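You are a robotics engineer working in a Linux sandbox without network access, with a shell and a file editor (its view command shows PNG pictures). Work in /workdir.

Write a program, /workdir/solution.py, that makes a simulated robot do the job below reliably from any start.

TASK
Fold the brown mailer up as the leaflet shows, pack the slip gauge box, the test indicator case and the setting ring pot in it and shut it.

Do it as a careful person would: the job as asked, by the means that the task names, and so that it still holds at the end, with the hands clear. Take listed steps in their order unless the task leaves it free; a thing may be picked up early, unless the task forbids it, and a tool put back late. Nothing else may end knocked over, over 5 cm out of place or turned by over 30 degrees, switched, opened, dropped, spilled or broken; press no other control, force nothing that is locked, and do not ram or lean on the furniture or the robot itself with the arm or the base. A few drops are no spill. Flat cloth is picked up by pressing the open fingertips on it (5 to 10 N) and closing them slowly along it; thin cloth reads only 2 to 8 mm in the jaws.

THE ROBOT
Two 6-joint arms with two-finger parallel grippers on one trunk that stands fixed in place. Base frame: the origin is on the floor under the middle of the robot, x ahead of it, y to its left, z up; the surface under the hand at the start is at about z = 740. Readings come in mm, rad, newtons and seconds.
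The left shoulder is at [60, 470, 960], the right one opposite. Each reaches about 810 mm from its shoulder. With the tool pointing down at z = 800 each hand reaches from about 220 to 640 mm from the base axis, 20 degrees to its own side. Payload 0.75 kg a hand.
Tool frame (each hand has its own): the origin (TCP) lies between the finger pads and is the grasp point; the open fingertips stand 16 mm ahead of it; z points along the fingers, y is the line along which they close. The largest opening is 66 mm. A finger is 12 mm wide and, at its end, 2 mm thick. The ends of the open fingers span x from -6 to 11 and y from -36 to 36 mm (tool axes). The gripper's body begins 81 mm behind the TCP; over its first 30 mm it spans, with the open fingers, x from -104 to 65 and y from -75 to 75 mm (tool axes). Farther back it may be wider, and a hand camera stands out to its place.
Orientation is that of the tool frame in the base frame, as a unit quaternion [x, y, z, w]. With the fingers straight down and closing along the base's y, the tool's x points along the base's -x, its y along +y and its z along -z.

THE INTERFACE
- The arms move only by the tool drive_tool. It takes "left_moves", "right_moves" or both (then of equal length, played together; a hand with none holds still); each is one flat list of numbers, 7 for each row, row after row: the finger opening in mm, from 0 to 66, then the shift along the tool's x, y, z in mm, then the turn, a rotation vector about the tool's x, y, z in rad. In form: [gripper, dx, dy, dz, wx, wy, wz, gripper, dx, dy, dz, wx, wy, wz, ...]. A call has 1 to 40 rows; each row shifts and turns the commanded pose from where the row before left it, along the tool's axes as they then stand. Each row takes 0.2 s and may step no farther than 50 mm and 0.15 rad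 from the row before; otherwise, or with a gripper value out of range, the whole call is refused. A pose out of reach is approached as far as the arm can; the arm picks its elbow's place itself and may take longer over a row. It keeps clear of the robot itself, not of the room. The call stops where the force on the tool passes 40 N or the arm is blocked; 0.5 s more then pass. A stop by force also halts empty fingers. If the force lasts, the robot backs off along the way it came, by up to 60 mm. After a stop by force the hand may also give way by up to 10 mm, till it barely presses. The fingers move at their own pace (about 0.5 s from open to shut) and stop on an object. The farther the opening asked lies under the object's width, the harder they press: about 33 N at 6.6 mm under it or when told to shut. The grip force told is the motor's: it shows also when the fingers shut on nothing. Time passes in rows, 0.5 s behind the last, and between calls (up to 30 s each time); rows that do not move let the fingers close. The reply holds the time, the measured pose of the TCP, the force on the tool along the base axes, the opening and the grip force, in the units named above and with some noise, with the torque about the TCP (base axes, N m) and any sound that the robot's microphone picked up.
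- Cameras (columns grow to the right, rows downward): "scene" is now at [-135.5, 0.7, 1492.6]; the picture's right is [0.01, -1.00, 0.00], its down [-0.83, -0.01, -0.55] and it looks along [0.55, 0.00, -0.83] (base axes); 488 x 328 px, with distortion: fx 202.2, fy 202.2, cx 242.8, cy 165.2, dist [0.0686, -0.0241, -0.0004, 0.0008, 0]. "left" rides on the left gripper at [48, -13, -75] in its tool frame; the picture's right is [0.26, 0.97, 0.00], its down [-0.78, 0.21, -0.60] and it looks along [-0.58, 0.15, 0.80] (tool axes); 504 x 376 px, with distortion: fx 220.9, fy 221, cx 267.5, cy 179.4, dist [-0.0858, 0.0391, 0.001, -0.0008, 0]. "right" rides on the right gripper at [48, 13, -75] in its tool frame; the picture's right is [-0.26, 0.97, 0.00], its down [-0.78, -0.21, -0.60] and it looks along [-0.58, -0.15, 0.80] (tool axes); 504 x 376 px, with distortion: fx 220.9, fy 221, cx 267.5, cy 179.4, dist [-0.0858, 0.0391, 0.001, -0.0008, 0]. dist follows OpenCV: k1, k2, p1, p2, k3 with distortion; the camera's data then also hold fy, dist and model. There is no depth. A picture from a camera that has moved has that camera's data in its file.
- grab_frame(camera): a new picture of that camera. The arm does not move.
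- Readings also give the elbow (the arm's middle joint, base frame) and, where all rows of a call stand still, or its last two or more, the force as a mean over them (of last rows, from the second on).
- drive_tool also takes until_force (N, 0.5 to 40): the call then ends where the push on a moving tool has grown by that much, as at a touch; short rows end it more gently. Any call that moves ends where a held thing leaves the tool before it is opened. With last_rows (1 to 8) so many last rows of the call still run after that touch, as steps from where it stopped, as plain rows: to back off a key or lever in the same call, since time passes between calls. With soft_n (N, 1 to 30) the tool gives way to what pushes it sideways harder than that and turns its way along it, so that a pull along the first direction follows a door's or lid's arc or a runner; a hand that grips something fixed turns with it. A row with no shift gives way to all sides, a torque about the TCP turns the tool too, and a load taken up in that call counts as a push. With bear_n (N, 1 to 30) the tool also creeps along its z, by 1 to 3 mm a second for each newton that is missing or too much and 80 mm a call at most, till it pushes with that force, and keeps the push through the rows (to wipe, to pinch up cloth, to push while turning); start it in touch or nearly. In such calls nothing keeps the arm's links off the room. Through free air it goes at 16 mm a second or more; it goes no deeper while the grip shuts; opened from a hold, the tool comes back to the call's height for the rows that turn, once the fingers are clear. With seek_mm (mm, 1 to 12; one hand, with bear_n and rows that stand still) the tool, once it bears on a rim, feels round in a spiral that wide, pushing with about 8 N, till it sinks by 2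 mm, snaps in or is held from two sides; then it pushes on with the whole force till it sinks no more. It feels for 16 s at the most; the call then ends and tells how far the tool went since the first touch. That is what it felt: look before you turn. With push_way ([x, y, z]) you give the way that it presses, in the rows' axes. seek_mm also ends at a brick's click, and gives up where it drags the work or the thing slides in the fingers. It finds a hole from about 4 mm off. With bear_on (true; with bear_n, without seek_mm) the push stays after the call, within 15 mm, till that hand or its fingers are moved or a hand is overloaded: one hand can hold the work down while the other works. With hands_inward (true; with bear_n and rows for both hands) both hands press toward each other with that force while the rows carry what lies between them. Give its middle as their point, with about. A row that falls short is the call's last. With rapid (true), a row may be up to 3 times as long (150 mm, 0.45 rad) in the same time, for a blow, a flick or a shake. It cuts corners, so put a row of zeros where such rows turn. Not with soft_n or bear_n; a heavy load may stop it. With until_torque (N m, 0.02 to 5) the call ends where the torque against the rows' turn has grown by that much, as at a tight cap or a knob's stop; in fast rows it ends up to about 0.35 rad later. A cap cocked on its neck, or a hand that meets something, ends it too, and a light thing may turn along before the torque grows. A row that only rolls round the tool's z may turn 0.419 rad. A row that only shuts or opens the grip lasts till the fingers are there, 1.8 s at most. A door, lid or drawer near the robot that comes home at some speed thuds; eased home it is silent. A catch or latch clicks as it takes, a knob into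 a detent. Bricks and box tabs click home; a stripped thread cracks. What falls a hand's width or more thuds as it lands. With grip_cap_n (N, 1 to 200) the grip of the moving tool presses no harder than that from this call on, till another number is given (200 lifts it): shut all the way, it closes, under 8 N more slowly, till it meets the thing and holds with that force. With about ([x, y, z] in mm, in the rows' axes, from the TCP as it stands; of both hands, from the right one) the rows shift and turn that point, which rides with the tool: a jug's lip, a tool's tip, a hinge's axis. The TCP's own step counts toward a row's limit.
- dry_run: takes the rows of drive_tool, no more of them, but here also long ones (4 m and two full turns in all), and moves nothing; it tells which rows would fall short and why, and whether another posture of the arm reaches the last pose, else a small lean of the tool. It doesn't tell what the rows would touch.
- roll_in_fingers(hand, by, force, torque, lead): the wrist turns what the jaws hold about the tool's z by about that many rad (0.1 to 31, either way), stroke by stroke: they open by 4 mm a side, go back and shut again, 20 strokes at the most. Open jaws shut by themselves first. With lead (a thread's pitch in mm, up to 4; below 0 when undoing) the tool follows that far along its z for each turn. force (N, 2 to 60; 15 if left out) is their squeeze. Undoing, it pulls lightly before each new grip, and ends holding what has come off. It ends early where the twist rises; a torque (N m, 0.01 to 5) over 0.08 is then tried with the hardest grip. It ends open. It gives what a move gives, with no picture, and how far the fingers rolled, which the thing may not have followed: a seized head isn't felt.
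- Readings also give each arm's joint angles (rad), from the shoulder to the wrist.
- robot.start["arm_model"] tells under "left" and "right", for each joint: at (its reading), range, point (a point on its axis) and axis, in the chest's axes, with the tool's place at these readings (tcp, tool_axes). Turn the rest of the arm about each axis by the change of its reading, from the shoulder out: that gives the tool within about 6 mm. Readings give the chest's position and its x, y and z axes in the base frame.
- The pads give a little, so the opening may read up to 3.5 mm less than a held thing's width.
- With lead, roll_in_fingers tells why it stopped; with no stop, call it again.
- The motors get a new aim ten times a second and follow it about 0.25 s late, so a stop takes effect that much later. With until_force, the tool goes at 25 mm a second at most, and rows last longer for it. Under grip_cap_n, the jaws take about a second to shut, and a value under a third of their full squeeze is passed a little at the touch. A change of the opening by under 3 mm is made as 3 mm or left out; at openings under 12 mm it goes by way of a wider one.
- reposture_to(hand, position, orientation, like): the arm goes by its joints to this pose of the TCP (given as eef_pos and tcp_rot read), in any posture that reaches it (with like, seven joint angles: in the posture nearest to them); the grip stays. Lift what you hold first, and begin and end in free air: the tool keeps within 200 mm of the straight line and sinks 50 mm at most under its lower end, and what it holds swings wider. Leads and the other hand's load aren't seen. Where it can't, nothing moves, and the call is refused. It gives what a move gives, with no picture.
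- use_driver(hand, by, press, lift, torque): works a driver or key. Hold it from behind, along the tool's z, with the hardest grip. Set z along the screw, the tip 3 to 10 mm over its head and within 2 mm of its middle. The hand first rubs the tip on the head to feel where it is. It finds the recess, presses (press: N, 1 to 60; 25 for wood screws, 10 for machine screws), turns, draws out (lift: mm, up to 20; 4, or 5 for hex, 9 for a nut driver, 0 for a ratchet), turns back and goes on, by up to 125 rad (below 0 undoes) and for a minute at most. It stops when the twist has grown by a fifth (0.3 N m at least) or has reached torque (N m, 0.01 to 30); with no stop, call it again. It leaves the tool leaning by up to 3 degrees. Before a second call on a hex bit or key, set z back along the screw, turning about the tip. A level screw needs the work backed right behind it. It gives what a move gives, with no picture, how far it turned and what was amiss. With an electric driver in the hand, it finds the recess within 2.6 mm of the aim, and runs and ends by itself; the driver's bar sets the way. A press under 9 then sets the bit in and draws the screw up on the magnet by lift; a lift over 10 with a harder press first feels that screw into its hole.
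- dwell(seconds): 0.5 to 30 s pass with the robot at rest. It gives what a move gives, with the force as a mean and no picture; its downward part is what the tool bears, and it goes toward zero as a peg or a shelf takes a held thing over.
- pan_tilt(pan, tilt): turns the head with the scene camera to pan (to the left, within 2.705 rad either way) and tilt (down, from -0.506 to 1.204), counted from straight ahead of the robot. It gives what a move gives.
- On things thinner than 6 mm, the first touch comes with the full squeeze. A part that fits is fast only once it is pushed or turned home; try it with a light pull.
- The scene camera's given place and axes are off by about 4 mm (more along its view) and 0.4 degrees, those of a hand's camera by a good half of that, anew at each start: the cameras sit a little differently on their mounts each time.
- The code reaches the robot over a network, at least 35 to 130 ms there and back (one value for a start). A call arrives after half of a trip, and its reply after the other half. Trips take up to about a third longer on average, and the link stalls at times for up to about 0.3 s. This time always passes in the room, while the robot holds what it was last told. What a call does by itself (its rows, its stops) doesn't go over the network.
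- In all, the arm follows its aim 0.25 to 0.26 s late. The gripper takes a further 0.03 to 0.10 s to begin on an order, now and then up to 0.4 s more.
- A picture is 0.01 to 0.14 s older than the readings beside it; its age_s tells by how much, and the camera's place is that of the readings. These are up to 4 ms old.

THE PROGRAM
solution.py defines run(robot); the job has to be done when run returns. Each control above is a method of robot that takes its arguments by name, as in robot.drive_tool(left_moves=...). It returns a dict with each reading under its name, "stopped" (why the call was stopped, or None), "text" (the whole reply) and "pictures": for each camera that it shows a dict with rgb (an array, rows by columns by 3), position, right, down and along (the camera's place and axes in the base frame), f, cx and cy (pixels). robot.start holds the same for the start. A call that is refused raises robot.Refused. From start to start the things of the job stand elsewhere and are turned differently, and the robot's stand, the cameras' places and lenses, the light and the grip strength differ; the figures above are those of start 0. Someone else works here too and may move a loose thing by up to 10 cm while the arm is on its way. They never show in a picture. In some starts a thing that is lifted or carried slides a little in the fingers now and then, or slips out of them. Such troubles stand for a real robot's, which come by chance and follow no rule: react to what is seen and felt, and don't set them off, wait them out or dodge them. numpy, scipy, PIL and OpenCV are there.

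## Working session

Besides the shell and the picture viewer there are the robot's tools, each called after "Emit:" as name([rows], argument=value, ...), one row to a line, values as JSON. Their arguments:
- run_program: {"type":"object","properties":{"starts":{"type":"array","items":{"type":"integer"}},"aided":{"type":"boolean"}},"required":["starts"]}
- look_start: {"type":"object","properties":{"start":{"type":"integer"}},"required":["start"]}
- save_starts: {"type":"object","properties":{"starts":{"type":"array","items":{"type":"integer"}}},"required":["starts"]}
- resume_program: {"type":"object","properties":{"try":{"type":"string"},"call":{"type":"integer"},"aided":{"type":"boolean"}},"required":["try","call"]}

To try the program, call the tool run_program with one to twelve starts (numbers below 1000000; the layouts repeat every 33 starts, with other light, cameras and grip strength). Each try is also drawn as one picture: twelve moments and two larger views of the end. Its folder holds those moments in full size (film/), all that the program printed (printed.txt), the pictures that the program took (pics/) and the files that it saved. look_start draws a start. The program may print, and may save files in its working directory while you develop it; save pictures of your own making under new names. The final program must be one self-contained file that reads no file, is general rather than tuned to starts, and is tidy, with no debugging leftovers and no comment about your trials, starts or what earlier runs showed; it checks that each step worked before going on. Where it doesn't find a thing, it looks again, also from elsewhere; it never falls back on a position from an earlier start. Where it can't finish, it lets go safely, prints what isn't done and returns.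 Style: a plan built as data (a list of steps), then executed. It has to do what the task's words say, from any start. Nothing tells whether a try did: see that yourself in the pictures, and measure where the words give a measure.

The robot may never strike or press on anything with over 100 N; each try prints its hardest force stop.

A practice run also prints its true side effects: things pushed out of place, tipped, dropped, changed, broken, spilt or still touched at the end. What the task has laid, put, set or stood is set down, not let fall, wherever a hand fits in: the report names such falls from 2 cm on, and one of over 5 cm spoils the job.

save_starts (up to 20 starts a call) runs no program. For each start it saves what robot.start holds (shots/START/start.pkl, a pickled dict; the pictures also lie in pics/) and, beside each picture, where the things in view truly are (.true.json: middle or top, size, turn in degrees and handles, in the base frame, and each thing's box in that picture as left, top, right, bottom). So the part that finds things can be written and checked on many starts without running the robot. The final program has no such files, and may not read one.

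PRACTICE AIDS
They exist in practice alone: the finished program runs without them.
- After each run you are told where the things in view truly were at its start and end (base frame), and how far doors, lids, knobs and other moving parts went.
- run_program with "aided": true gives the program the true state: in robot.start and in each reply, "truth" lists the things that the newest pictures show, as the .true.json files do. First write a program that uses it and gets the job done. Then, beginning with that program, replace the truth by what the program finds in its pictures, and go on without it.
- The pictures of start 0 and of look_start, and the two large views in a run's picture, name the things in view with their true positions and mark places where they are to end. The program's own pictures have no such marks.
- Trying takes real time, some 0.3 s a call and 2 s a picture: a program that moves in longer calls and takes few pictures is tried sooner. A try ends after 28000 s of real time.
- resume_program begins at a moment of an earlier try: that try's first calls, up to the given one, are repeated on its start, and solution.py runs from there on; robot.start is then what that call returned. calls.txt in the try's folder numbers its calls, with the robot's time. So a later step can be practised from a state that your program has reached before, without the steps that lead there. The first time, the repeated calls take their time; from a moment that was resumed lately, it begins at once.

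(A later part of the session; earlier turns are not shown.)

```bash
cd /workdir && cat src/p6_fold.py
```

```text
# ------------------------------------------------------------------------- making room on the bench

def slide_path(clearance, points, start, goal):
    """The start, a place on the way and the goal of a flat thing's slide with the most room round it."""
    goal = vec(*goal[:2], start[2] + wrap(goal[2] - start[2]))

    def cost(middle):
        places = np.vstack([np.linspace(start, middle, 7)[1:], np.linspace(middle, goal, 7)[1:]])
        spots = vec(*(apply(on_bench(*place), points) for place in places))
        room = np.minimum(on_map(clearance, spots), 2 * (spots[..., 0] - UNDER_STAND) + 30).min(1)
        return (np.maximum(30 - room, 0) ** 2).sum() + norm(middle - start) + norm(goal - middle)
    middles = (vec(x, y, yaw) for yaw in (start[2], goal[2])
               for x in np.linspace(min(start[0], goal[0]) - 40, max(start[0], goal[0]), 6)
               for y in np.linspace(start[1], goal[1], 5))
    first = min(middles, key=cost)
    simplex = first + np.vstack([ZERO, 10 * np.eye(3)])
    return [start, optimize.fmin(cost, first, maxfun=80, initial_simplex=simplex, disp=False), goal]


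def tray_parking(job):
    """The place at the bench's front left where the tray is least in the way."""
    rim = rim_of(TRAY)

    def cost(place):
        points = apply(on_bench(*place), rim)
        lacks = (24 - on_map(job.clutter, points), UNDER_STAND - points[:, 0],
                 30 - on_map(job.support, 0.25 * points[:, :2] + 0.75 * place[:2]),
                 (-30 - on_map(job.support, points)) / 8, (290 - points[:, 1]) / 4)
        return (4 * np.maximum(lacks, 0).max(1).sum() + 0.1 * place[1] + 0.3 * abs(place[0] - 390)
                + 0.3 * abs(place[2] - job.tray[2]))
    yaws = 90 * (job.tray[2] // 90 + vec(0, 1))
    return min((vec(x, y, yaw) for x in range(280, 440, 6) for y in range(240, 460, 6) for yaw in yaws), key=cost)


def find_tray(job, view, distance):
    free = on_map(np.minimum(job.support, job.clutter), view.ground()) > 0
    place, clearness = seek_layers(view, off_bench(view) * free, TRAY_LAYERS, job.tray, distance,
                                   job.tray[2] + np.arange(-40, 41, 5), 7)
    DEV.say('tray', place, '%.2f' % clearness, DEV.truth.get('outgoing tray', {}).get('centre'), loud=True)  #dev
    if clearness < 0.3:
        raise Setback('the tray is not in sight')
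    job.tray = place


def slide_tray(job, goal):
    """Drags the tray by its rim."""
    arm = job.left
    mailer = distance_map(footprint(outlines(folded(job.angles, job.rig.frame))))
    path = slide_path(np.minimum(job.clutter, mailer + 20), rim_of(TRAY), job.tray, goal)

    def grip(place, height, edge, facing):
        T = tool(vec(0, edge * (TRAY[1] / 2 - 1.5), height), -UP, facing * X)
        return job.local(on_bench(*place) @ T)

    def ease(choice):
        poses = [job.rig.frame @ grip(place, height, *choice) for place in path for height in (5, 60)]
        joints = [arm.solve(T) for T in poses]
        if min(map(arm.margin, joints)) < 0.05 or np.abs(np.diff(joints, axis=0)).max() > 2.5:
            return -np.inf
        return min(job.rig.room(arm.balls(q, 30)[8:], vec((0, 0, 0, 0))) for q in joints)
    choice = max(itertools.product((-1, 1), repeat=2), key=ease)
    arm.travel(grip(job.tray, 50, *choice), 28)
    arm.move(grip(job.tray, 18, *choice))
    arm.learn()
    arm.move(grip(job.tray, 5.5, *choice), step=8)
    if arm.held_up > 8 or not 0.5 < arm.set_grip(0) < 8:
        raise Setback("the tray's rim is not between the fingers")
    job.notes.add('tray slid')
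    arm.move(*(grip(place, 5.5, *choice) for a, b in zip(path, path[1:]) for place in np.linspace(a, b, 4)[1:]),
             step=15, turn=0.06)
    job.tray = path[-1]
    DEV.st('slid', arm)  #dev
    arm.set_grip(20)
    arm.move(grip(job.tray, 80, *choice))


def look_at_tray(job):
    job.stand_aside(job.left)
    find_tray(job, job.view(), 200)


def park_tray(job):
    look_at_tray(job)
    if 'tray slid' not in job.notes:
        job.tray_home = job.tray
    slide_tray(job, job.tray_away)
    look_at_tray(job)


def flat_site(job):
    """Where the flat blank lies best for both hands, clear of the stand and the leaflet."""
    def cost(place):
        points = apply(on_bench(*place), np.vstack([RIM_POINTS[::3], (-85, 335, 0), (-45, 400, 0)]))
        lacks = (45 - on_map(job.clutter, points), 190 - points[:, 0])
        return (np.maximum(lacks, 0).max(1) ** 2).sum() / 8 + norm((place - (408, -42, -152)) * (0.5, 1, 2))
    options = itertools.product(range(384, 409, 4), range(-54, -23, 6), range(-158, -145, 3))
    return min(map(np.array, options), key=cost).astype(float)


def drag_poses(job, arm, point, places):
    """The poses of a fingertip that stays on one point of the blank, or None if it cannot."""
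    spots = [apply(on_bench(*place), point) for place in places]
    creep = np.cumsum([0.2 * (b - a) @ on_bench(*place)[:3, :3] for a, b, place in zip(spots, spots[1:], places)], 0)
    if inside_blank(point + creep).min() < 14:
        return None
    for dip, swing in ((62, -30), (62, -10), (75, -20), (50, -30), (42, -25)):
        way = spots[len(spots) // 2] - arm.shoulder
        azimuth = np.degrees(np.arctan2(way[1], way[0])) + swing * arm.side
        poses = [aim(spot + 0.5 * UP, azimuth, dip, tip=TIP + 5 * X) for spot in spots]
        joints = [arm.solve(T) for T in (shifted(poses[0], 50 * UP), *poses, shifted(poses[-1], 50 * UP))]
        if min(map(arm.margin, joints)) > 0.15 and np.abs(np.diff(joints, axis=0)).max() < 0.7:
            if job.rig.room(vec(*(arm.balls(q, 0)[8:] for q in joints)), vec((0, 0, 0, 0))).min() > 24:
                return [job.local(T) for T in poses]
    return None


def drag_blank(job):
    """Slides and turns the flat blank a stretch toward its site, under two fingertips."""
    rim = RIM_POINTS[::4]
    tray = distance_map(footprint([apply(on_bench(*job.tray), block(TRAY)[:16])]))
    start, middle, goal = slide_path(np.minimum(job.clutter, tray), rim, job.place, job.flat_site)
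    goal = goal + np.clip((goal - start) / 3, (-10, -10, -6), (10, 10, 6))
    stretch = np.vstack([np.linspace(start, middle, 5)[:-1], np.linspace(middle, goal, 7)])
    points = [vec(x, y, CARD) for x, y in ((0, 235), (0, -80), (0, 160), (0, 0))]
    points += [vec(s * x, y, CARD) for s in SIDES
               for x, y in ((180, 0), (130, 0), (110, -75), (60, -80), (110, 75), (95, 172), (55, 190))]
    for count in range(len(stretch), 1, -1):
        places = stretch[:count]
        left, right = ([poses for point in points if (poses := drag_poses(job, arm, point, places))]
                       for arm in job.arms)

        def gap(pair):
            return min((job.rig.frame @ a - job.rig.frame @ b)[1, 3] for a, b in zip(*pair))
        pair = max(itertools.product(left, right), key=gap, default=None)
        if pair and gap(pair) > 170:
            paths = dict(zip(job.arms, pair))
            break
    else:
        places = np.linspace(start, vec(*goal[:2], start[2]), 7)[:4]
        paths = next(({arm: poses} for arm in job.arms if (poses := drag_poses(job, arm, points[3] + 50 * Y, places))), None)
        if paths is None:
            raise Setback('the blank is out of reach')
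    for arm, poses in paths.items():
        arm.travel(shifted(poses[0], 50 * UP), 0)
    job.glance(job.right)
    force = 8
    job.rig.move({arm: [shifted(poses[0], 8 * UP)] for arm, poses in paths.items()})
    job.rig.move({arm: [poses[0], Way(poses[0], -force * UP)] for arm, poses in paths.items()}, step=4)
    job.rig.move({arm: [Way(b, force * (0.45 * unit((b - a)[:3, 3] + 1e-3 * UP) - UP))
                        for a, b in zip(poses, poses[1:])] + [Way(poses[-1], -force * UP)]
                  for arm, poses in paths.items()}, step=12)
    DEV.st('dragged', job.right)  #dev
    job.rig.move({arm: [poses[-1], shifted(poses[-1], 50 * UP)] for arm, poses in paths.items()})
    job.place = places[-1]


# ------------------------------------------------------------------------------ folding up the box

SETTING_TIME = 8


def press(arm, T, force):
    """Sets the fingertips down at a pose and bears on them."""
    arm.move(shifted(T, 8 * UP))
    arm.move(T, Way(T, -force * UP), step=4)


def lift_off(arm, height=60):
    arm.move(arm.goal, shifted(arm.goal, height * UP))


def pinch(arm, what):
    if not 0.7 < arm.set_grip(0) < 9:
        raise Setback(f'{what} is not between the fingers')


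def lift_front_edge(arm):
    """Lifts the blank's front edge by the friction of one fingertip, till the back crease gives."""
    hinge, radius, grip, top = vec(24, 56.5, 0), 166, 30, 72

    def edge(angle, r, lift=0):
        T = aim(ZERO, 90, ramp(angle, (8, top), (85, 64)), -90)
        return with_finger(T, -Y, grip, hinge + r * heading(270, -angle) + lift * UP)

    def force(angle):
        return (-ramp(angle, (25, 60), (10, 6)) * heading(270, -angle)
                + ramp(angle, (0, 15, 25), (0, 2.3, 1.8)) * heading(270, -angle - 90))
    arm.move(edge(0, radius + 9, 20), edge(0, radius + 5, 5), grip=grip, step=25)
    arm.learn()
    arm.move(edge(0, radius + 4), Way(edge(0, radius + 4), -3 * UP), Way(edge(0, radius), force(0) - 4 * UP),
             step=3)
    DEV.st('edge', arm, finger(edge(0, 0), -Y, grip))  #dev
    hinge = hinge + (arm.at - edge(0, radius))[:3, 3]
    arm.move(*(Way(edge(a, radius - a / top), force(a)) for a in np.r_[0, 2, np.linspace(6.5, top, 11)]), step=40)
    DEV.st('top', arm, finger(edge(0, 0), -Y, grip))  #dev
    arm.move(*(Way(edge(a, radius + 0.3 * max(0, 32 - a)), force(a) * soft(a, 32, 52))
               for a in np.linspace(top - 6, 22, 8)), edge(22, radius + 25))


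def open_up(job):
    """Breaks the back and front creases, so that fingers can get behind those walls."""
    arm, holder = job.left, job.right
    hold = aim((10, 85, CARD), 240, 48)

    def seesaw(back, front):
        frames = folded({'back': back, 'front': front})
        return {name: inverse(frames['back']) @ frame for name, frame in frames.items()}

    def front_grip(back, slope, r=23):
        return seesaw(back, slope - back)['front'] @ aim((45 - (r - 23) * 0.47, -56.5 - r, 1.5), 65, 0, -90)

    def raised():
        views = [job.view(), job.view(arm)]
        DEV.before(job, views, ['back'], 'seesaw')  #dev

        def score(back):
            frames = {name: job.rig.frame @ T for name, T in seesaw(back, job.angles['front']).items()}
            return agreement(views, frames, ~CARRIED[CREASES.index('back')])
        DEV.say('seesaw', max(range(0, 60, 2), key=score), DEV.angles().get('back'), loud=True)  #dev
        return max(range(0, 60, 2), key=score)
    holder.travel(shifted(hold, 70 * UP), 0)
    arm.travel(aim((24, -150, 110), 90, 85, -90), 30)
    job.glance(arm)
    press(holder, hold, 20)
    DEV.st('hold', holder)  #dev
    if job.angles['back'] < 14:
        lift_front_edge(arm)
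    back = raised()
    if back < 12:
        raise Setback('the front edge has slipped off the finger')
    slope = max(back + max(8, job.angles['front']), 32)
    arm.move(front_grip(back, slope, 75), front_grip(back, slope), grip=36)
    pinch(arm, 'the front wall')
    DEV.st('pinch', arm)  #dev
    lift_off(holder, 50)
    holder.move(aim((120, 130, 150), 240, 48))
    arm.move(*(front_grip(back * share, max(slope, s)) for share, s in ((0.7, 40), (0.3, 50), (0, 60), (0, 75), (0, 90))))
    DEV.st('bent', arm)  #dev
    arm.move(front_grip(0, 70), front_grip(0, 50))
    arm.set_grip(25)
    arm.move(front_grip(0, 50, 100))
    job.angles.update(back=back, front=48)


def raise_back(job):
    """Folds the back wall far over the base, so that it springs back to upright."""
    arm, holder = job.right, job.left
    start, top = job.angles['back'], 156
    holds = [aim((-176, -15, CARD), azimuth, 45, -45) for azimuth in (65, 69, 73, 77, 81, 86)]
    hold = next((T for T in holds if holder.can(shifted(T, 47 * UP), T)), holds[-1])

    def push(angle, r=None, gap=0, moment=None):
        r = r or ramp(angle, (30, 80, 115, 135), (195, 100, 50, 45))
        moment = ramp(angle, (134, 142, 152, 160), (170, 400, 600, 620)) if moment is None else moment
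        frame = folded({'back': angle})['back']
        return Way(aim(apply(frame, (-65, 56.5 + r, -gap)), 235, ramp(angle, (85, 150), (20, 60))),
                   frame[:3, 2] * moment / r * soft(angle, start, start + 40))
    holder.travel(shifted(hold, 47 * UP), 0)
    if start < 40:
        under = max(40, 182 * np.tan(np.radians(start)) - 22)
        arm.travel(aim((-40, 290, under), 235, 20), 0)
        approach = aim((-65, 238, under + 4), 235, 20)
    else:
        arm.travel(push(start, gap=40).pose, 0)
        approach = push(start, gap=10).pose
    job.glance(holder)
    press(holder, hold, 22)
    DEV.st('hold', holder)  #dev
    arm.move(approach)
    DEV.st('under', arm)  #dev
    arm.move(*(push(a) for a in range(30, 131, 10) if a > start))
    DEV.st('130', arm)  #dev
    arm.move(*(push(a) for a in (137, 142, 146)))
    angle = 146
    for _ in range(16):     # the ears bear on the side walls and give way only slowly
        if angle < top and arm.felt < 24:
            angle = min(angle + 3, top)
            arm.move(push(angle))
        elif angle < top or arm.held_up > 6:
            job.rig.wait(1.5)
    job.rig.wait(SETTING_TIME)
    DEV.st('held', arm)  #dev
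    arm.move(*(push(a, 45, 0, 170 * (a - 90) / 60) for a in range(150, 89, -15)), push(78, 45, 15, 0),
             aim((10, 170, 90), 235, 35))
    lift_off(holder, 50)
    job.angles.update({'back': 92, 'left back ear': -30, 'right back ear': -30})


def front_grip(arm, angle, r=15, out=0):
    """A hand over the front wall, on its own side."""
    s, lean = arm.side, 12
    point = vec(s * (-52 - (r - 12) * np.tan(np.radians(lean))), -56.5 - r, CARD / 2 - out)
    return folded({'front': angle})['front'] @ tool(point, vec(s * sin(lean), cos(lean), 0), s * X)


def take_front(job, arm, site):
    """Pinches the front wall, stands it upright and slides the box to a site; gives the hand's pose."""
    slopes = [a for a in (80, 85, 89) if a > job.angles['front'] - 3] or [89]
    angle = next((a for a in slopes if arm.can(front_grip(arm, a, 72), front_grip(arm, a))), 80)
    out = 34 * sin(max(0, angle - job.angles['front']))
    arm.travel(front_grip(arm, angle, 72, out), 32 + 1.3 * out)
    job.glance(arm)
    arm.move(front_grip(arm, angle, 14, out))
    pinch(arm, 'the front wall')
    DEV.st('front', arm)  #dev
    start, goal = job.rig.frame, on_bench(*site)
    shares = np.linspace(0, 1, 2 + int(norm(job.place - site) / 12))
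    arm.move(*(job.local(between(start, goal, share)) @ shifted(front_grip(arm, angle), UP) for share in shares))
    job.rig.frame = goal
    hold = front_grip(arm, 90 + out / 8)
    arm.move(hold)
    arm.learn(0.7)
    arm.move(hold, settle=1)
    job.angles['front'] = 89
    DEV.st('carried', arm)  #dev
    return arm.goal


def leave_front(job, arm):
    """Lets the front wall spring back as far as it will, and draws the hand off."""
    arm.move(arm.goal)
    if job.notes & {'left wall', 'right wall'}:
        arm.set_grip(24)
    else:
        arm.move(front_grip(arm, 80, 15, 8))
        arm.set_grip(48)
        job.angles['front'] = 52
        job.rig.frame = job.rig.frame @ pose(None, 10 * Y)
    arm.move(shifted(arm.goal, -58 * arm.goal[:3, 2]))


def wall_site(job):
    return vec(ramp(job.depth(-300), (600, 640), (385, 405)), -85, -90)


def packing_site(job):
    return vec(394, -15, -90)


def carry(job, site):
    """Slides the box to a site by its front wall."""
    arm = job.left if apply(job.rig.frame, -56 * Y)[1] > -170 else job.right
    take_front(job, arm, site(job))
    leave_front(job, arm)


def fold_ears(job, s):
    """Sweeps one side's ears far in, while the other hand holds the front wall upright."""
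    arm = job.arms[s > 0]
    hold = take_front(job, arm.other, wall_site(job))
    job.glance(arm.other)
    arm.other.move(Way(hold, -12 * UP), step=6)
    for wall, end, azimuth in (('front', -1, 180), ('back', 1, 165)):
        if job.angles[f'{SIDES[s]} {wall} ear'] > 82:
            continue

        def at(x, y, z):
            return aim(vec(x, end * y, z), azimuth, 42, 90, side=s)

        def push(angle, moment, gap=0):
            frame = job.frames(**{f'right {wall} ear': angle})[f'right {wall} ear']
            T = aim(apply(frame, (138, end * 74.5, -2 - gap)), azimuth, 42, 90, side=s)
            return Way(T, vec(s, 1, 1) * frame[:3, 2] * moment / 43)
        arm.travel(at(150, 105, 45), 0)
        arm.move(at(128, 100, 19), at(128, 85, 19))
        arm.move(*(push(a, 70 * soft(a, 0, 15)) for a in (*range(0, 136, 15), 145)))
        DEV.st('ear', arm)  #dev
        job.rig.wait(SETTING_TIME)
        arm.move(*(push(a, a - 80) for a in (130, 110, 95, 80)), push(70, 0, 30))
        DEV.st('rest', arm)  #dev
        job.angles[f'{SIDES[s]} {wall} ear'] = 90
    leave_front(job, arm.other)


def flap_frame(job, side, lid, y=168):
    """A frame on the crease of a wing (side -1 or 1) or the tuck flap (0): x outward, z the way it folds."""
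    point = (87 * side, y, CARD / 2) if side else (5, 219, CARD / 2)
    return job.frames(lid=lid)['lid'] @ twist(np.radians(90 - 90 * side) * UP, point)


def at_flap(frame, lean, camera, u, n=0, grip=0, turn=0, force=ZERO):
    """A hand that straddles a flap from its free edge, the tip of the finger on its inside at u, n."""
    T = with_finger(tool(ZERO, vec(-cos(lean), sin(lean), 0), camera * Y), UP, grip, vec(u, 0, n))
    return Way(frame @ hinged(ZERO, -Y, turn) @ T, force, grip)


def square_back(job, arm):
    """Takes the lid by a wing and stands the back wall upright; the crease's friction keeps it so."""
    def wing(u, grip=0, y=176):
        return at_flap(flap_frame(job, -arm.side, job.angles['lid'], y), 40 * arm.side, arm.side, u, grip / 2, grip)
    arm.travel(wing(75, 50, 215).pose, 50)
    arm.move(wing(24, 50))
    pinch(arm, 'the wing')
    job.angles['back'] = 91
    arm.move(wing(24), step=8, settle=2)
    DEV.st('square', arm)  #dev
    arm.set_grip(30)
    arm.move(wing(75, 30, 215))


def at_wall(s, x, z, lean, tilt, grip, force=(0, 0), outer=False):
    """A hand astride a side wall, with the tip of its inner or outer finger at x, z."""
    T = twist(np.radians(lean * s) * Y) @ aim(ZERO, 90, 90 - tilt)
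    return Way(with_finger(T, (s if outer else -s) * X, grip, vec(s * x, 0, z)), vec(s * force[0], 0, force[1]), grip)


def on_inner_wall(s, stand, roll, r=36, moments=(0, 0), gap=0):
    """The inner finger on the inner wall; the moments are about the foot and the top of the wall."""
    frames = folded({'right outer': stand, 'right top': roll / 2, 'right inner': roll / 2})
    x, _, z = apply(frames['right inner'], (158.2 + r, 0, -gap))
    top = apply(frames['right top'], (154.7, 0, CARD / 2))
    if roll >= 60:
        force = np.linalg.solve([[-z, x - 98.3], [top[2] - z, x - top[0]]], moments)
    else:
        force = frames['right inner'][::2, 2] * moments[1] / (r + 4)
    total = stand + roll
    return at_wall(s, x, z, ramp(total, (14, 70, 120, 225), (45, 34, 15, 0)), 25 * soft(total, 120, 175),
                   ramp(total, (70, 120, 180), (0, 40, 56)), force)


def lock_wall(job, s):
    """Squeezes the rolled wall and rocks it under a downward push, which works its tabs into the base."""
    arm, clicks = job.arms[s > 0], job.rig.clicks

    def squeeze(lean, width, z=11):
        return at_wall(s, 96.3 + 40 * np.tan(np.radians(max(0, -lean))), z, lean, 25, width, outer=True)
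    arm.move(squeeze(0, 44, 26), squeeze(0, 36, 16), settle=2)
    for z in (10, 7, 6):
        arm.learn(0.7)
        arm.move(squeeze(0, 32, z), settle=3)
        DEV.st('low', arm)  #dev
        arm.move(squeeze(0, 26, z).pose, grip=0, settle=5)
        for lean in (5, -4, 5, -4, 0):
            if arm.width > 12:
                DEV.st('stall', arm)  #dev
                arm.move(squeeze(lean, arm.width, z + 2).pose, settle=3)
        if arm.width < 12:
            break
        arm.move(squeeze(0, 34, 14), settle=3)
    for lean in (-6, 5, -6, 5, -6, 5, 0, -8, 5, -8, 5, -8, 5, 0, -10, 5, -10, 5, -10, 5):
        DEV.st('rock', arm)  #dev
        if job.rig.clicks >= clicks + 2 or arm.width > 14:
            break
        if lean:
            arm.move(Way(squeeze(lean, 9).pose, -11 * UP), settle=2)
        else:
            arm.move(squeeze(0, 14, 14), settle=3)
            arm.set_grip(0)
    arm.move(squeeze(0, arm.width).pose)
    DEV.st('rock', arm)  #dev
    if job.rig.clicks > clicks and arm.width < 12:
        job.notes.add(f'{SIDES[s]} wall')
    job.angles.update(zip(named(s, 'outer', 'top', 'inner'), LOCKED_WALL))
    arm.move(at_wall(s, 80, 16, 0, 25, 30), settle=3)
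    arm.move(shifted(arm.goal, vec(0, -25, 74)))


def reroll_wall(job, s):
    """Stands up a side wall that has sprung back half rolled, with the outer finger against its outside."""
    arm, start = job.arms[s > 0], job.angles[f'{SIDES[s]} outer']

    def outside(stand, r=34, gap=0):
        x, _, z = apply(folded({'right outer': stand})['right outer'], (98.3 + r, 0, -gap))
        return at_wall(s, x, z, 116 - stand, 20 * soft(stand, 65, 90), 64, (-7 * soft(stand, start, 90), 0), True)
    arm.travel(outside(start, 90, 26).pose, 64)
    arm.move(outside(start, 50, 9), outside(start, 34, 7))
    arm.learn()
    DEV.st('outside', arm)  #dev
    arm.move(*map(outside, np.linspace(start, 90, 6)), step=20, settle=2)
    DEV.st('stood', arm)  #dev
    arm.move(*(at_wall(s, 100, z, lean, 25, grip, (-push, 0), True)
               for z, lean, grip, push in ((35, 24, 54, 7), (33, 14, 46, 7), (26, 4, 42, 5))), step=3, turn=0.04)
    DEV.st('rolled', arm)  #dev


def roll_wall(job, s):
    """Rolls a side wall over the ears and locks it, while the other hand holds the front wall upright."""
    arm, holder = job.arms[s > 0], job.arms[s < 0]
    stand, top, inner = (job.angles[name] for name in named(s, 'outer', 'top', 'inner'))
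    roll = top + inner
    job.notes.discard(f'{SIDES[s]} wall')
    hold = take_front(job, holder, wall_site(job))
    job.glance(holder)
    bearing = Way(hold, -12 * UP)
    holder.move(bearing, step=6)
    if not job.notes & {'left wall', 'right wall'} and roll < 160:
        square_back(job, arm)
    if roll >= 160:
        arm.travel(at_wall(s, 70, 80, 0, 25, 44).pose, 44)
    elif stand > 30 and roll > 45:
        reroll_wall(job, s)
    else:
        if stand + roll / 2 < 18:
            holder.move(hold)
            arm.travel(on_inner_wall(s, 14, 0, 90).pose, 0)
            holder.move(hinged(-208 * s * X, -s * Y, 5) @ hold)
            DEV.st('tilt', arm.other)  #dev
            arm.move(on_inner_wall(s, 4, 0, 65), on_inner_wall(s, 4, 0))
            holder.move(hold, bearing, step=6)
            DEV.st('under', arm)  #dev
        else:
            start = on_inner_wall(s, stand, roll, gap=25)
            arm.travel(start.pose, start.grip)
        arm.move(*(on_inner_wall(s, a, max(roll, 30 * soft(a, 10, 40)), 36, (100, 120 * soft(a, 10, 40)))
                   for a in range(15, 86, 10) if a > min(stand, 80)))
        DEV.st('stood', arm)  #dev
        arm.move(*(on_inner_wall(s, 90, a, ramp(a, (90, 135), (36, 30)), (100, 90))
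                   for a in (40, 50, 60, 75, 90, 105, 120, 135) if a > min(roll, 130)), step=10)
        DEV.st('rolled', arm)  #dev
    if arm.held_up > 7:
        raise Setback('the inner wall has caught on an ear')
    lock_wall(job, s)
    leave_front(job, holder)
```

```bash
cd /workdir && cat src/p5_job.py src/p8_plan.py
```

```text
# ---------------------------------------------------------------------------- what the robot knows

TRAY = (260, 140, 14, 12)
TRAY_LAYERS = ((block(TRAY, 20), -1), (block(TRAY), 1), (block(TRAY, -25), 0.15))
TRAY_FLOOR = 4
UNDER_STAND = 152       # flat things may go this far under the robot's stand
LEAFLET_WIDTH, LEAFLET_HEIGHT = 420, 270
FINGER_HULL = vec(*((x, y, z) for xs, ys, z in (((-2, 8), (0, 2), 16), ((-22, 17), (0, 22), -32),
                                                ((-31, 21), (0, 27), -55)) for x in xs for y in ys))
MAP = bench_grid((500, 0), 900, 4)
# Each: the swing from the shoulder's line, the tool's dip and roll, and the camera's distance.
SURVEY_VIEWS = ((0, 75, 0, 340), (-40, 60, -70, 330), (0, 88, -130, 300), (40, 60, -30, 330),
                (40, 75, 70, 280), (0, 88, 130, 300), (-40, 55, 60, 330), (-60, 65, 0, 300))
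LOOK_VIEWS = ((-20, 62, 0, 330), (10, 75, 0, 350), (-40, 65, 0, 300))
ARM_SPREAD = np.r_[np.radians([0.8, 0.5, 0.5, 2.3, 1.6, 2.8]), np.full(3, 1.8), np.radians(np.full(3, 0.25))]
Sighting = namedtuple('Sighting', 'arm joints round camera weights')


def viewpoint(arm, target, swing, dip, roll, distance):
    """A pose from which the hand's camera sees a point past the fingers, or None."""
    way = target - arm.shoulder
    for less in range(0, 50, 5):
        T = aim(ZERO, np.degrees(np.arctan2(way[1], way[0])) + swing * arm.side * (1 - less / 60),
                dip - less, roll * arm.side)
        ray = T[:3, :3] @ unit(vec(-0.245, 0.06 * arm.side, 0.966))
        T = shifted(T, target - distance * ray - apply(T, arm.lens_mount[:3, 3]))
        q = arm.solve(T)
        if arm.margin(q) > 0.1 and q[2] > 0.75 and T[2, 3] > BENCH + 110 and q[4] > 0.25:
            return T
    return None


def on_map(image, points):
    cells = (points[..., :2] - MAP[0, 0, :2]) / 4
    return ndimage.map_coordinates(image, np.moveaxis(cells, -1, 0), order=1, mode='nearest')


def distance_map(taken):
    return 4 * (ndimage.distance_transform_edt(~taken) - ndimage.distance_transform_edt(taken))


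def footprint(shapes):
    image = np.zeros(MAP.shape[:2], np.uint8)
    for shape in shapes:
        paint(MAP, shape, 1, image)
    return image > 0


class Job:
    """The robot with what it knows of the bench and the things on it."""

    def __init__(self, robot):
        self.rig = Rig(robot)
        self.left, self.right = self.arms = self.rig.arms
        self.angles = dict.fromkeys(CREASES, 0.0)
        self.creased = set()            # the creases that have been worked on
        self.head_error = np.zeros(6)
        self.sightings, self.rounds = [], []
        self.leaflet = self.tray = self.tray_home = self.tray_away = self.flat_site = None
        self.clutter = self.support = None      # maps of the distance from things and from the bench's edge
        self.notes = set()              # what was felt or heard to be done
        self.attempt = 0

    @property
    def place(self):
        return place_of(self.rig.frame)

    @place.setter
    def place(self, place):
        self.rig.frame = on_bench(*place)

    def local(self, T):
        return inverse(self.rig.frame) @ T

    def frames(self, **angles):
        return folded({**self.angles, **angles})

    def mailer_distance(self, points):
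        return card_distance(folded(self.angles, self.rig.frame), points)

    def leaflet_distance(self, points):
        p = apply(inverse(on_bench(*self.leaflet)), points)
        p[..., 0] -= 0.2 * np.clip(p[..., 2], 0, LEAFLET_HEIGHT)
        return norm(p - np.clip(p, (0, -LEAFLET_WIDTH / 2, 0), (200, LEAFLET_WIDTH / 2, LEAFLET_HEIGHT)))

    def depth(self, y):
        """How far ahead the leaflet's foot is at a given y."""
        return self.leaflet[0] - (y - self.leaflet[1]) * np.tan(np.radians(self.leaflet[2]))

    def view(self, arm=None):
        """A new picture from a hand's camera, or else from the head's."""
        name = arm.name if arm else 'scene'
        picture = self.rig.call('grab_frame', camera=name)['pictures'][name]
        if not arm:
            return View(picture, moved_by(camera_of(picture), self.head_error), (2, 0.2))
        joints = arm.solve(camera_of(picture) @ inverse(arm.lens_mount), arm.q)
        joints = arm.reading() if joints is None else joints
        hand = arm.forward(joints + arm.offsets)
        view = View(picture, hand @ arm.lens_mount @ arm.mount_error, (0.8, 0.2))
        view.joints = joints
        for k in (-1, 1):
            view.hide(apply(hand, (FINGER_HULL + Y * arm.width / 2) * (1, k, 1)), 5)
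        return view

    def survey(self):
        """Finds the blank, the tray, the leaflet and the free part of the bench from the head."""
        for arm in self.arms:
            arm.jump(arm.solve(aim((330, 560 * arm.side, 1020), 15 * arm.side, 85)))
        pan, tilt = ((0, 0.88), (-0.2, 0.98), (0.2, 0.8))[self.attempt % 3]
        self.rig.call('pan_tilt', pan=pan, tilt=tilt)
        self.rig.wait(1)
        view = self.view()
        place, _ = seek_mailer(view, {}, vec(420, -150), 350, range(-180, 180, 6))
        blank = fit_rim([view], place, {}, np.r_[20, 20, 10, np.zeros(len(CREASES))], (4, 3, 2, 2))
        blue = view.sample(np.float32(view.warmth < -0.4), MAP) > 0.5
        surface = MAP[ndimage.binary_opening(blue, np.ones((3, 3)), iterations=8)]
        self.support = distance_map(~footprint([cv2.convexHull(np.float32(surface[:, :2]))[:, 0]]))
        other = off_bench(view)
        tray, clearness = seek_layers(view, other * (on_map(self.support, view.ground()) > 0), TRAY_LAYERS,
                                      vec(400, 150), 260, range(0, 180, 8), 7)
        DEV.say('survey', tray, '%.2f' % clearness, DEV.truth.get('outgoing tray', {}).get('centre'), loud=True)  #dev
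        if blank.shares[0] < 0.6 or clearness < 0.5:
            raise Setback('the blank or the tray is not in sight')

        def foot(place):
            strip = vec((0, -1, 0), (1, -1, 0), (1, 1, 0), (0, 1, 0))
            return [(apply(place, strip * (60, LEAFLET_WIDTH / 2 + 25, 0) - 30 * X), -1),
                    (apply(place, strip * (30, LEAFLET_WIDTH / 2, 0)), 1)]
        bright = view.light > np.percentile(view.light, 70)
        self.leaflet, _ = view.seek(np.where(bright, other, -1), foot, vec(620, -100), 280, range(-30, 31, 2), 5)
        loose = footprint([*outlines(folded({}, on_bench(*blank.place))),
                           view.outline(apply(on_bench(*tray), block(TRAY)))])
        glare = bright & (view.warmth < 0.05)
        things = (view.sample(np.float32(other * ~glare), MAP) > 0) & (self.support > 45)
        things = ndimage.binary_opening(things & (distance_map(loose) > 16), np.ones((3, 2)))
        things |= self.leaflet_distance(MAP) == 0
        self.clutter = distance_map(np.maximum.accumulate(things))
        self.place, self.tray, self.tray_home = blank.place, tray, tray
        self.flat_site, self.tray_away = flat_site(self), tray_parking(self)
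        self.rig.obstacles = [self.mailer_distance, self.leaflet_distance]

    def calibrate(self):
        """Shows the flat blank to both hands' cameras from many sides, and sets the arms right by it."""
        found = []
        for arm in self.arms:
            for option in SURVEY_VIEWS:
                T = viewpoint(arm, apply(self.rig.frame, 30 * Y), *option)
                try:
                    if T is None:
                        continue
                    arm.travel(self.local(T), 66)
                except Setback:
                    continue
                self.rig.wait(0.5)
                view = self.view(arm)
                view.slack = np.repeat([15, 0.045], 3)
                fit = fit_rim([view], self.place, {}, np.zeros(3 + len(CREASES)), (28, 20, 14, 9, 6, 4, 3, 3))
                if fit.shares[0] > 0.55 and fit.count > 70:
                    noise = np.linalg.inv(fit.information[-6:, -6:]) / 4 + np.diag(np.repeat([0.3, 0.0014], 3) ** 2)
                    weights = np.linalg.cholesky(np.linalg.inv(noise)).T
                    found.append(Sighting(arm, view.joints, len(self.rounds), fit.cameras[0], weights))
                DEV.say('cal', arm.name, option, '%.2f' % fit.shares[0], fit.count)  #dev
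            self.withdraw(arm)
        if len(found) < 7:
            raise Setback('the blank is hardly seen from the hands')
        self.sightings += found
        self.rounds.append(self.place)
        self.adjust()
        view = self.view()
        view.camera, view.slack = moved_by(view.camera, -self.head_error), np.repeat([6, 0.008], 3)
        better = fit_rim([view], self.place, {}, np.zeros(3 + len(CREASES)), (6, 4, 3, 2, 2)).cameras[0]
        self.head_error = np.r_[(better - view.camera)[:3, 3], turn_of(better @ inverse(view.camera))]

    def adjust(self):
        """Finds the joint offsets and camera mounts that agree best with all sightings."""
        spread = np.r_[ARM_SPREAD, ARM_SPREAD, np.tile([10, 10, 1], len(self.rounds))]

        def errors(guess):
            values = guess * spread
            for arm, own in zip(self.arms, values[:24].reshape(2, 12)):
                arm.offsets, arm.mount_error = own[:6], twist(own[9:], own[6:9])
            places = self.rounds + values[24:].reshape(-1, 3)
            self.place, result = places[-1], [guess]
            for arm, joints, index, seen, weights in self.sightings:
                camera = (on_bench(*self.rounds[index]) @ inverse(on_bench(*places[index]))
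                          @ arm.forward(joints + arm.offsets) @ arm.lens_mount @ arm.mount_error)
                result.append(weights @ np.r_[(camera - seen)[:3, 3], turn_of(camera @ inverse(seen))])
            return np.concatenate(result)
        plain = optimize.least_squares(errors, np.zeros(len(spread)), method='lm', max_nfev=150).x
        errors(optimize.least_squares(errors, plain, loss='soft_l1', f_scale=2, max_nfev=6).x)
        DEV.say('adjust', 'n %d rms %.2f' % (len(self.sightings), errors(plain)[len(spread):].std()), *(np.degrees(a.offsets) for a in self.arms), self.place - place_of(DEV.place()), loud=True)  #dev

    def withdraw(self, arm, variant=0):
        """Takes a hand to where its camera sees the mailer from its own side."""
        target = apply(self.rig.frame, (0, 20, 30))
        poses = (viewpoint(arm, point, *option) for option in LOOK_VIEWS[variant:] + LOOK_VIEWS[:variant]
                 for point in (target, (target + vec(400, 100 * arm.side, 770)) / 2))
        T = next((T for T in poses if T is not None and T[1, 3] * arm.side > -130),
                 aim((330, 250 * arm.side, 1000), -40 * arm.side, 70))
        arm.travel(self.local(T), 66)
        if arm.adrift:
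            arm.jump(arm.q + arm.offsets)

    def stand_aside(self, arm):
        arm.travel(self.local(aim((330, 560 * arm.side, 1020), 15 * arm.side, 85)), 66)

    def look(self, creases=()):
        """Finds the mailer's place and crease angles anew; the given creases may be at any angle."""
        self.creased.update(creases)
        for variant in range(len(LOOK_VIEWS)):
            try:
                for arm in sorted(self.arms, key=lambda arm: -arm.goal[2, 3]):
                    self.withdraw(arm, variant)
            except Setback:
                self.back_off()
                continue
            self.rig.wait(0.5)
            views = [self.view(), *map(self.view, self.arms)]
            if self.track(views, creases):
                return views
        raise Setback('the mailer cannot be made out')

    def match(self, views, place, creases):
        """The fit that is reached from a place, with the given creases tried at all angles."""
        fixed = np.r_[12, 12, 4, np.zeros(len(CREASES))]
        fit = fit_rim(views, place, self.angles, fixed, (14, 9, 6, 4))
        angles = scan_creases(views, on_bench(*fit.place), self.angles, creases)
        loose = fixed + np.r_[0, 0, 0, [4 if name in self.creased else 0.3 for name in CREASES]]
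        return fit_rim(views, fit.place, angles, loose, (8, 5, 3, 3))

    def track(self, views, creases):
        DEV.before(self, views, creases, 'look')  #dev
        fit = self.match(views, self.place, creases)
        if min(fit.shares) < 0.75:
            place, _ = seek_mailer(views[0], self.angles, self.place, 160, self.place[2] + np.arange(-45, 46, 5))
            fits = (fit, self.match(views, place, self.creased))
            fit = max(fits, key=lambda fit: agreement(views, folded(fit.angles, on_bench(*fit.place)), ALL_PANELS))
        DEV.after(self, fit)  #dev
        if np.median(fit.shares) < 0.65:
            return False
        self.place, self.angles = fit.place, fit.angles
        return True

    def glance(self, arm):
        """Makes sure, with the hand close by, that the mailer still lies where it did."""
        spread = np.r_[12, 12, 4, [3 if name in {'front', *self.creased} else 0.3 for name in CREASES]]
        for camera in (None, arm):
            view = self.view(camera)
            fit = fit_rim([view], self.place, self.angles, spread, (6, 4, 3, 3))
            DEV.glance(self, [view], fit)  #dev
            if fit.shares[0] > 0.7 and fit.count > 25 and near(fit.place, self.place, 12, 6):
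                return
        raise Setback('the mailer is not where it was')

    def back_off(self):
        """Takes the load off both hands, opens them a little and draws them back."""
        for arm in self.arms:
            arm.trim = np.zeros(6)
            start, back = arm.at, unit(np.maximum(-arm.at[:3, 2], (-1, -1, 0.3)))
            with contextlib.suppress(Setback):
                arm.move(start, grip=min(66, arm.width + 14 * (arm.width > 0.7)), settle=3)
            for way in (back, UP) if apply(start, TIP)[2] < 170 else ():
                with contextlib.suppress(Setback):
                    arm.move(shifted(start, 65 * way), step=15)
                    break


# ---------------------------------------------------------------------------------------- the plan

# What is done, how it is told that it is done, the creases that it may turn, the steps that must
# still hold when it is tried, and how often it may be tried.
Step = namedtuple('Step', 'title act done creases needs tries', defaults=((), (), 4))


def placing(title, site):
    return Step(title, lambda job: carry(job, site), lambda job: near(job.place, site(job), 45, 10), ['front'])


FOR_WALLS = placing('turn the box to face the robot', wall_site)
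FOR_PACKING = Step('bring the box to the middle', lambda job: carry(job, packing_site),
                   lambda job: near(job.place, packing_site(job), 16, 5) or job.angles['lid'] > 25)
FLAT = Step('slide the blank between the hands', drag_blank,
            lambda job: near(job.place, job.flat_site, 14, 5), tries=10)
FOR_BACK = Step('bring the blank back between the hands', lambda job: carry(job, lambda job: job.flat_site),
                lambda job: near(job.place, job.flat_site, 24, 7), ['front'])


def ears(s):
    creases = named(s, 'front ear', 'back ear')
    return Step(f'fold the {SIDES[s]} ears in', lambda job: fold_ears(job, s),
                lambda job: min(job.angles[name] for name in creases) > 78, ['front', 'back', *creases], [FOR_WALLS])


def wall(s):
    return Step(f'roll the {SIDES[s]} wall and lock it', lambda job: roll_wall(job, s),
                lambda job: f'{SIDES[s]} wall' in job.notes and job.angles[f'{SIDES[s]} outer'] > 80,
                ['front', 'back', *named(s, 'outer', 'top', 'inner')], [FOR_WALLS, ears(s)])


def packing(item):
    return Step(f'pack the {item.name}', lambda job: pack(job, item), lambda job: item.name in job.notes,
                needs=[FOR_PACKING])


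LID_PARTS = ['lid', 'tuck', 'left wing', 'right wing']
WINGS = Step('fold the wings in and lower the lid', fold_wings,
             lambda job: job.angles['lid'] > 30 and min(job.angles['left wing'], job.angles['right wing']) > 76,
             LID_PARTS, [FOR_PACKING], 2)
PLAN = [
    Step('find the things', Job.survey, lambda job: job.tray is not None),
    Step('get to know the arms', Job.calibrate, lambda job: len(job.rounds) > 0),
    Step('slide the tray aside', park_tray,
         lambda job: near(job.tray, job.tray_away, 20, 20)),
    FLAT,
    Step('get to know the arms at the site', Job.calibrate, lambda job: len(job.rounds) > 1),
    Step('break the front and back creases', open_up,
         lambda job: job.angles['front'] > 28 and job.angles['back'] > 14, ['front', 'back', 'lid'], tries=3),
    Step('stand the back wall up', raise_back, lambda job: job.angles['back'] > 80,
         ['back', 'lid', 'left back ear', 'right back ear'], [FOR_BACK], 3),
    FOR_WALLS,
    ears(-1),
    ears(1),
    wall(1),
    wall(-1),
    FOR_PACKING,
    *map(packing, ITEMS),
    Step('crease the tuck flap', fold_tuck, lambda job: job.angles['tuck'] > 38, ['lid', 'tuck'], [FOR_PACKING]),
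    WINGS,
    Step('shut the lid', shut_lid, lambda job: 'lid pressed home' in job.notes and min(job.angles['lid'], job.angles['tuck']) > 78,
         LID_PARTS, [FOR_PACKING, WINGS]),
    Step("clear the tray's place", push_box, lambda job: in_trays_way(job) < 5),
    Step('slide the tray back', return_tray, lambda job: near(job.tray, job.tray_home, 20, 10)),
]


class Unfinished(Exception):
    """A step has failed as often as it may."""


def carry_out(job, step):
    for attempt in range(step.tries):
        if step.done(job):
            return
        for needed in step.needs:
            carry_out(job, needed)
        DEV.begin(job, step, attempt)  #dev
        job.attempt = attempt
        try:
            step.act(job)
        except Setback as setback:
            print(f'{step.title}: {setback}')
            DEV.trouble(job)  #dev
            job.back_off()
        if job.rounds:
            job.look(step.creases)
    if not step.done(job):
        raise Unfinished(step.title)


def run(robot):
    job = Job(robot)
    for index, step in enumerate(PLAN):
        if DEV.skip(job, index): continue  #dev
        try:
            carry_out(job, step)
        except (Setback, Unfinished) as trouble:
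            job.back_off()
            print(f'Stopped ({trouble}). Not done: ' + '; '.join(step.title for step in PLAN[index:]))
            return
    print('The mailer is folded, packed and shut.')
```

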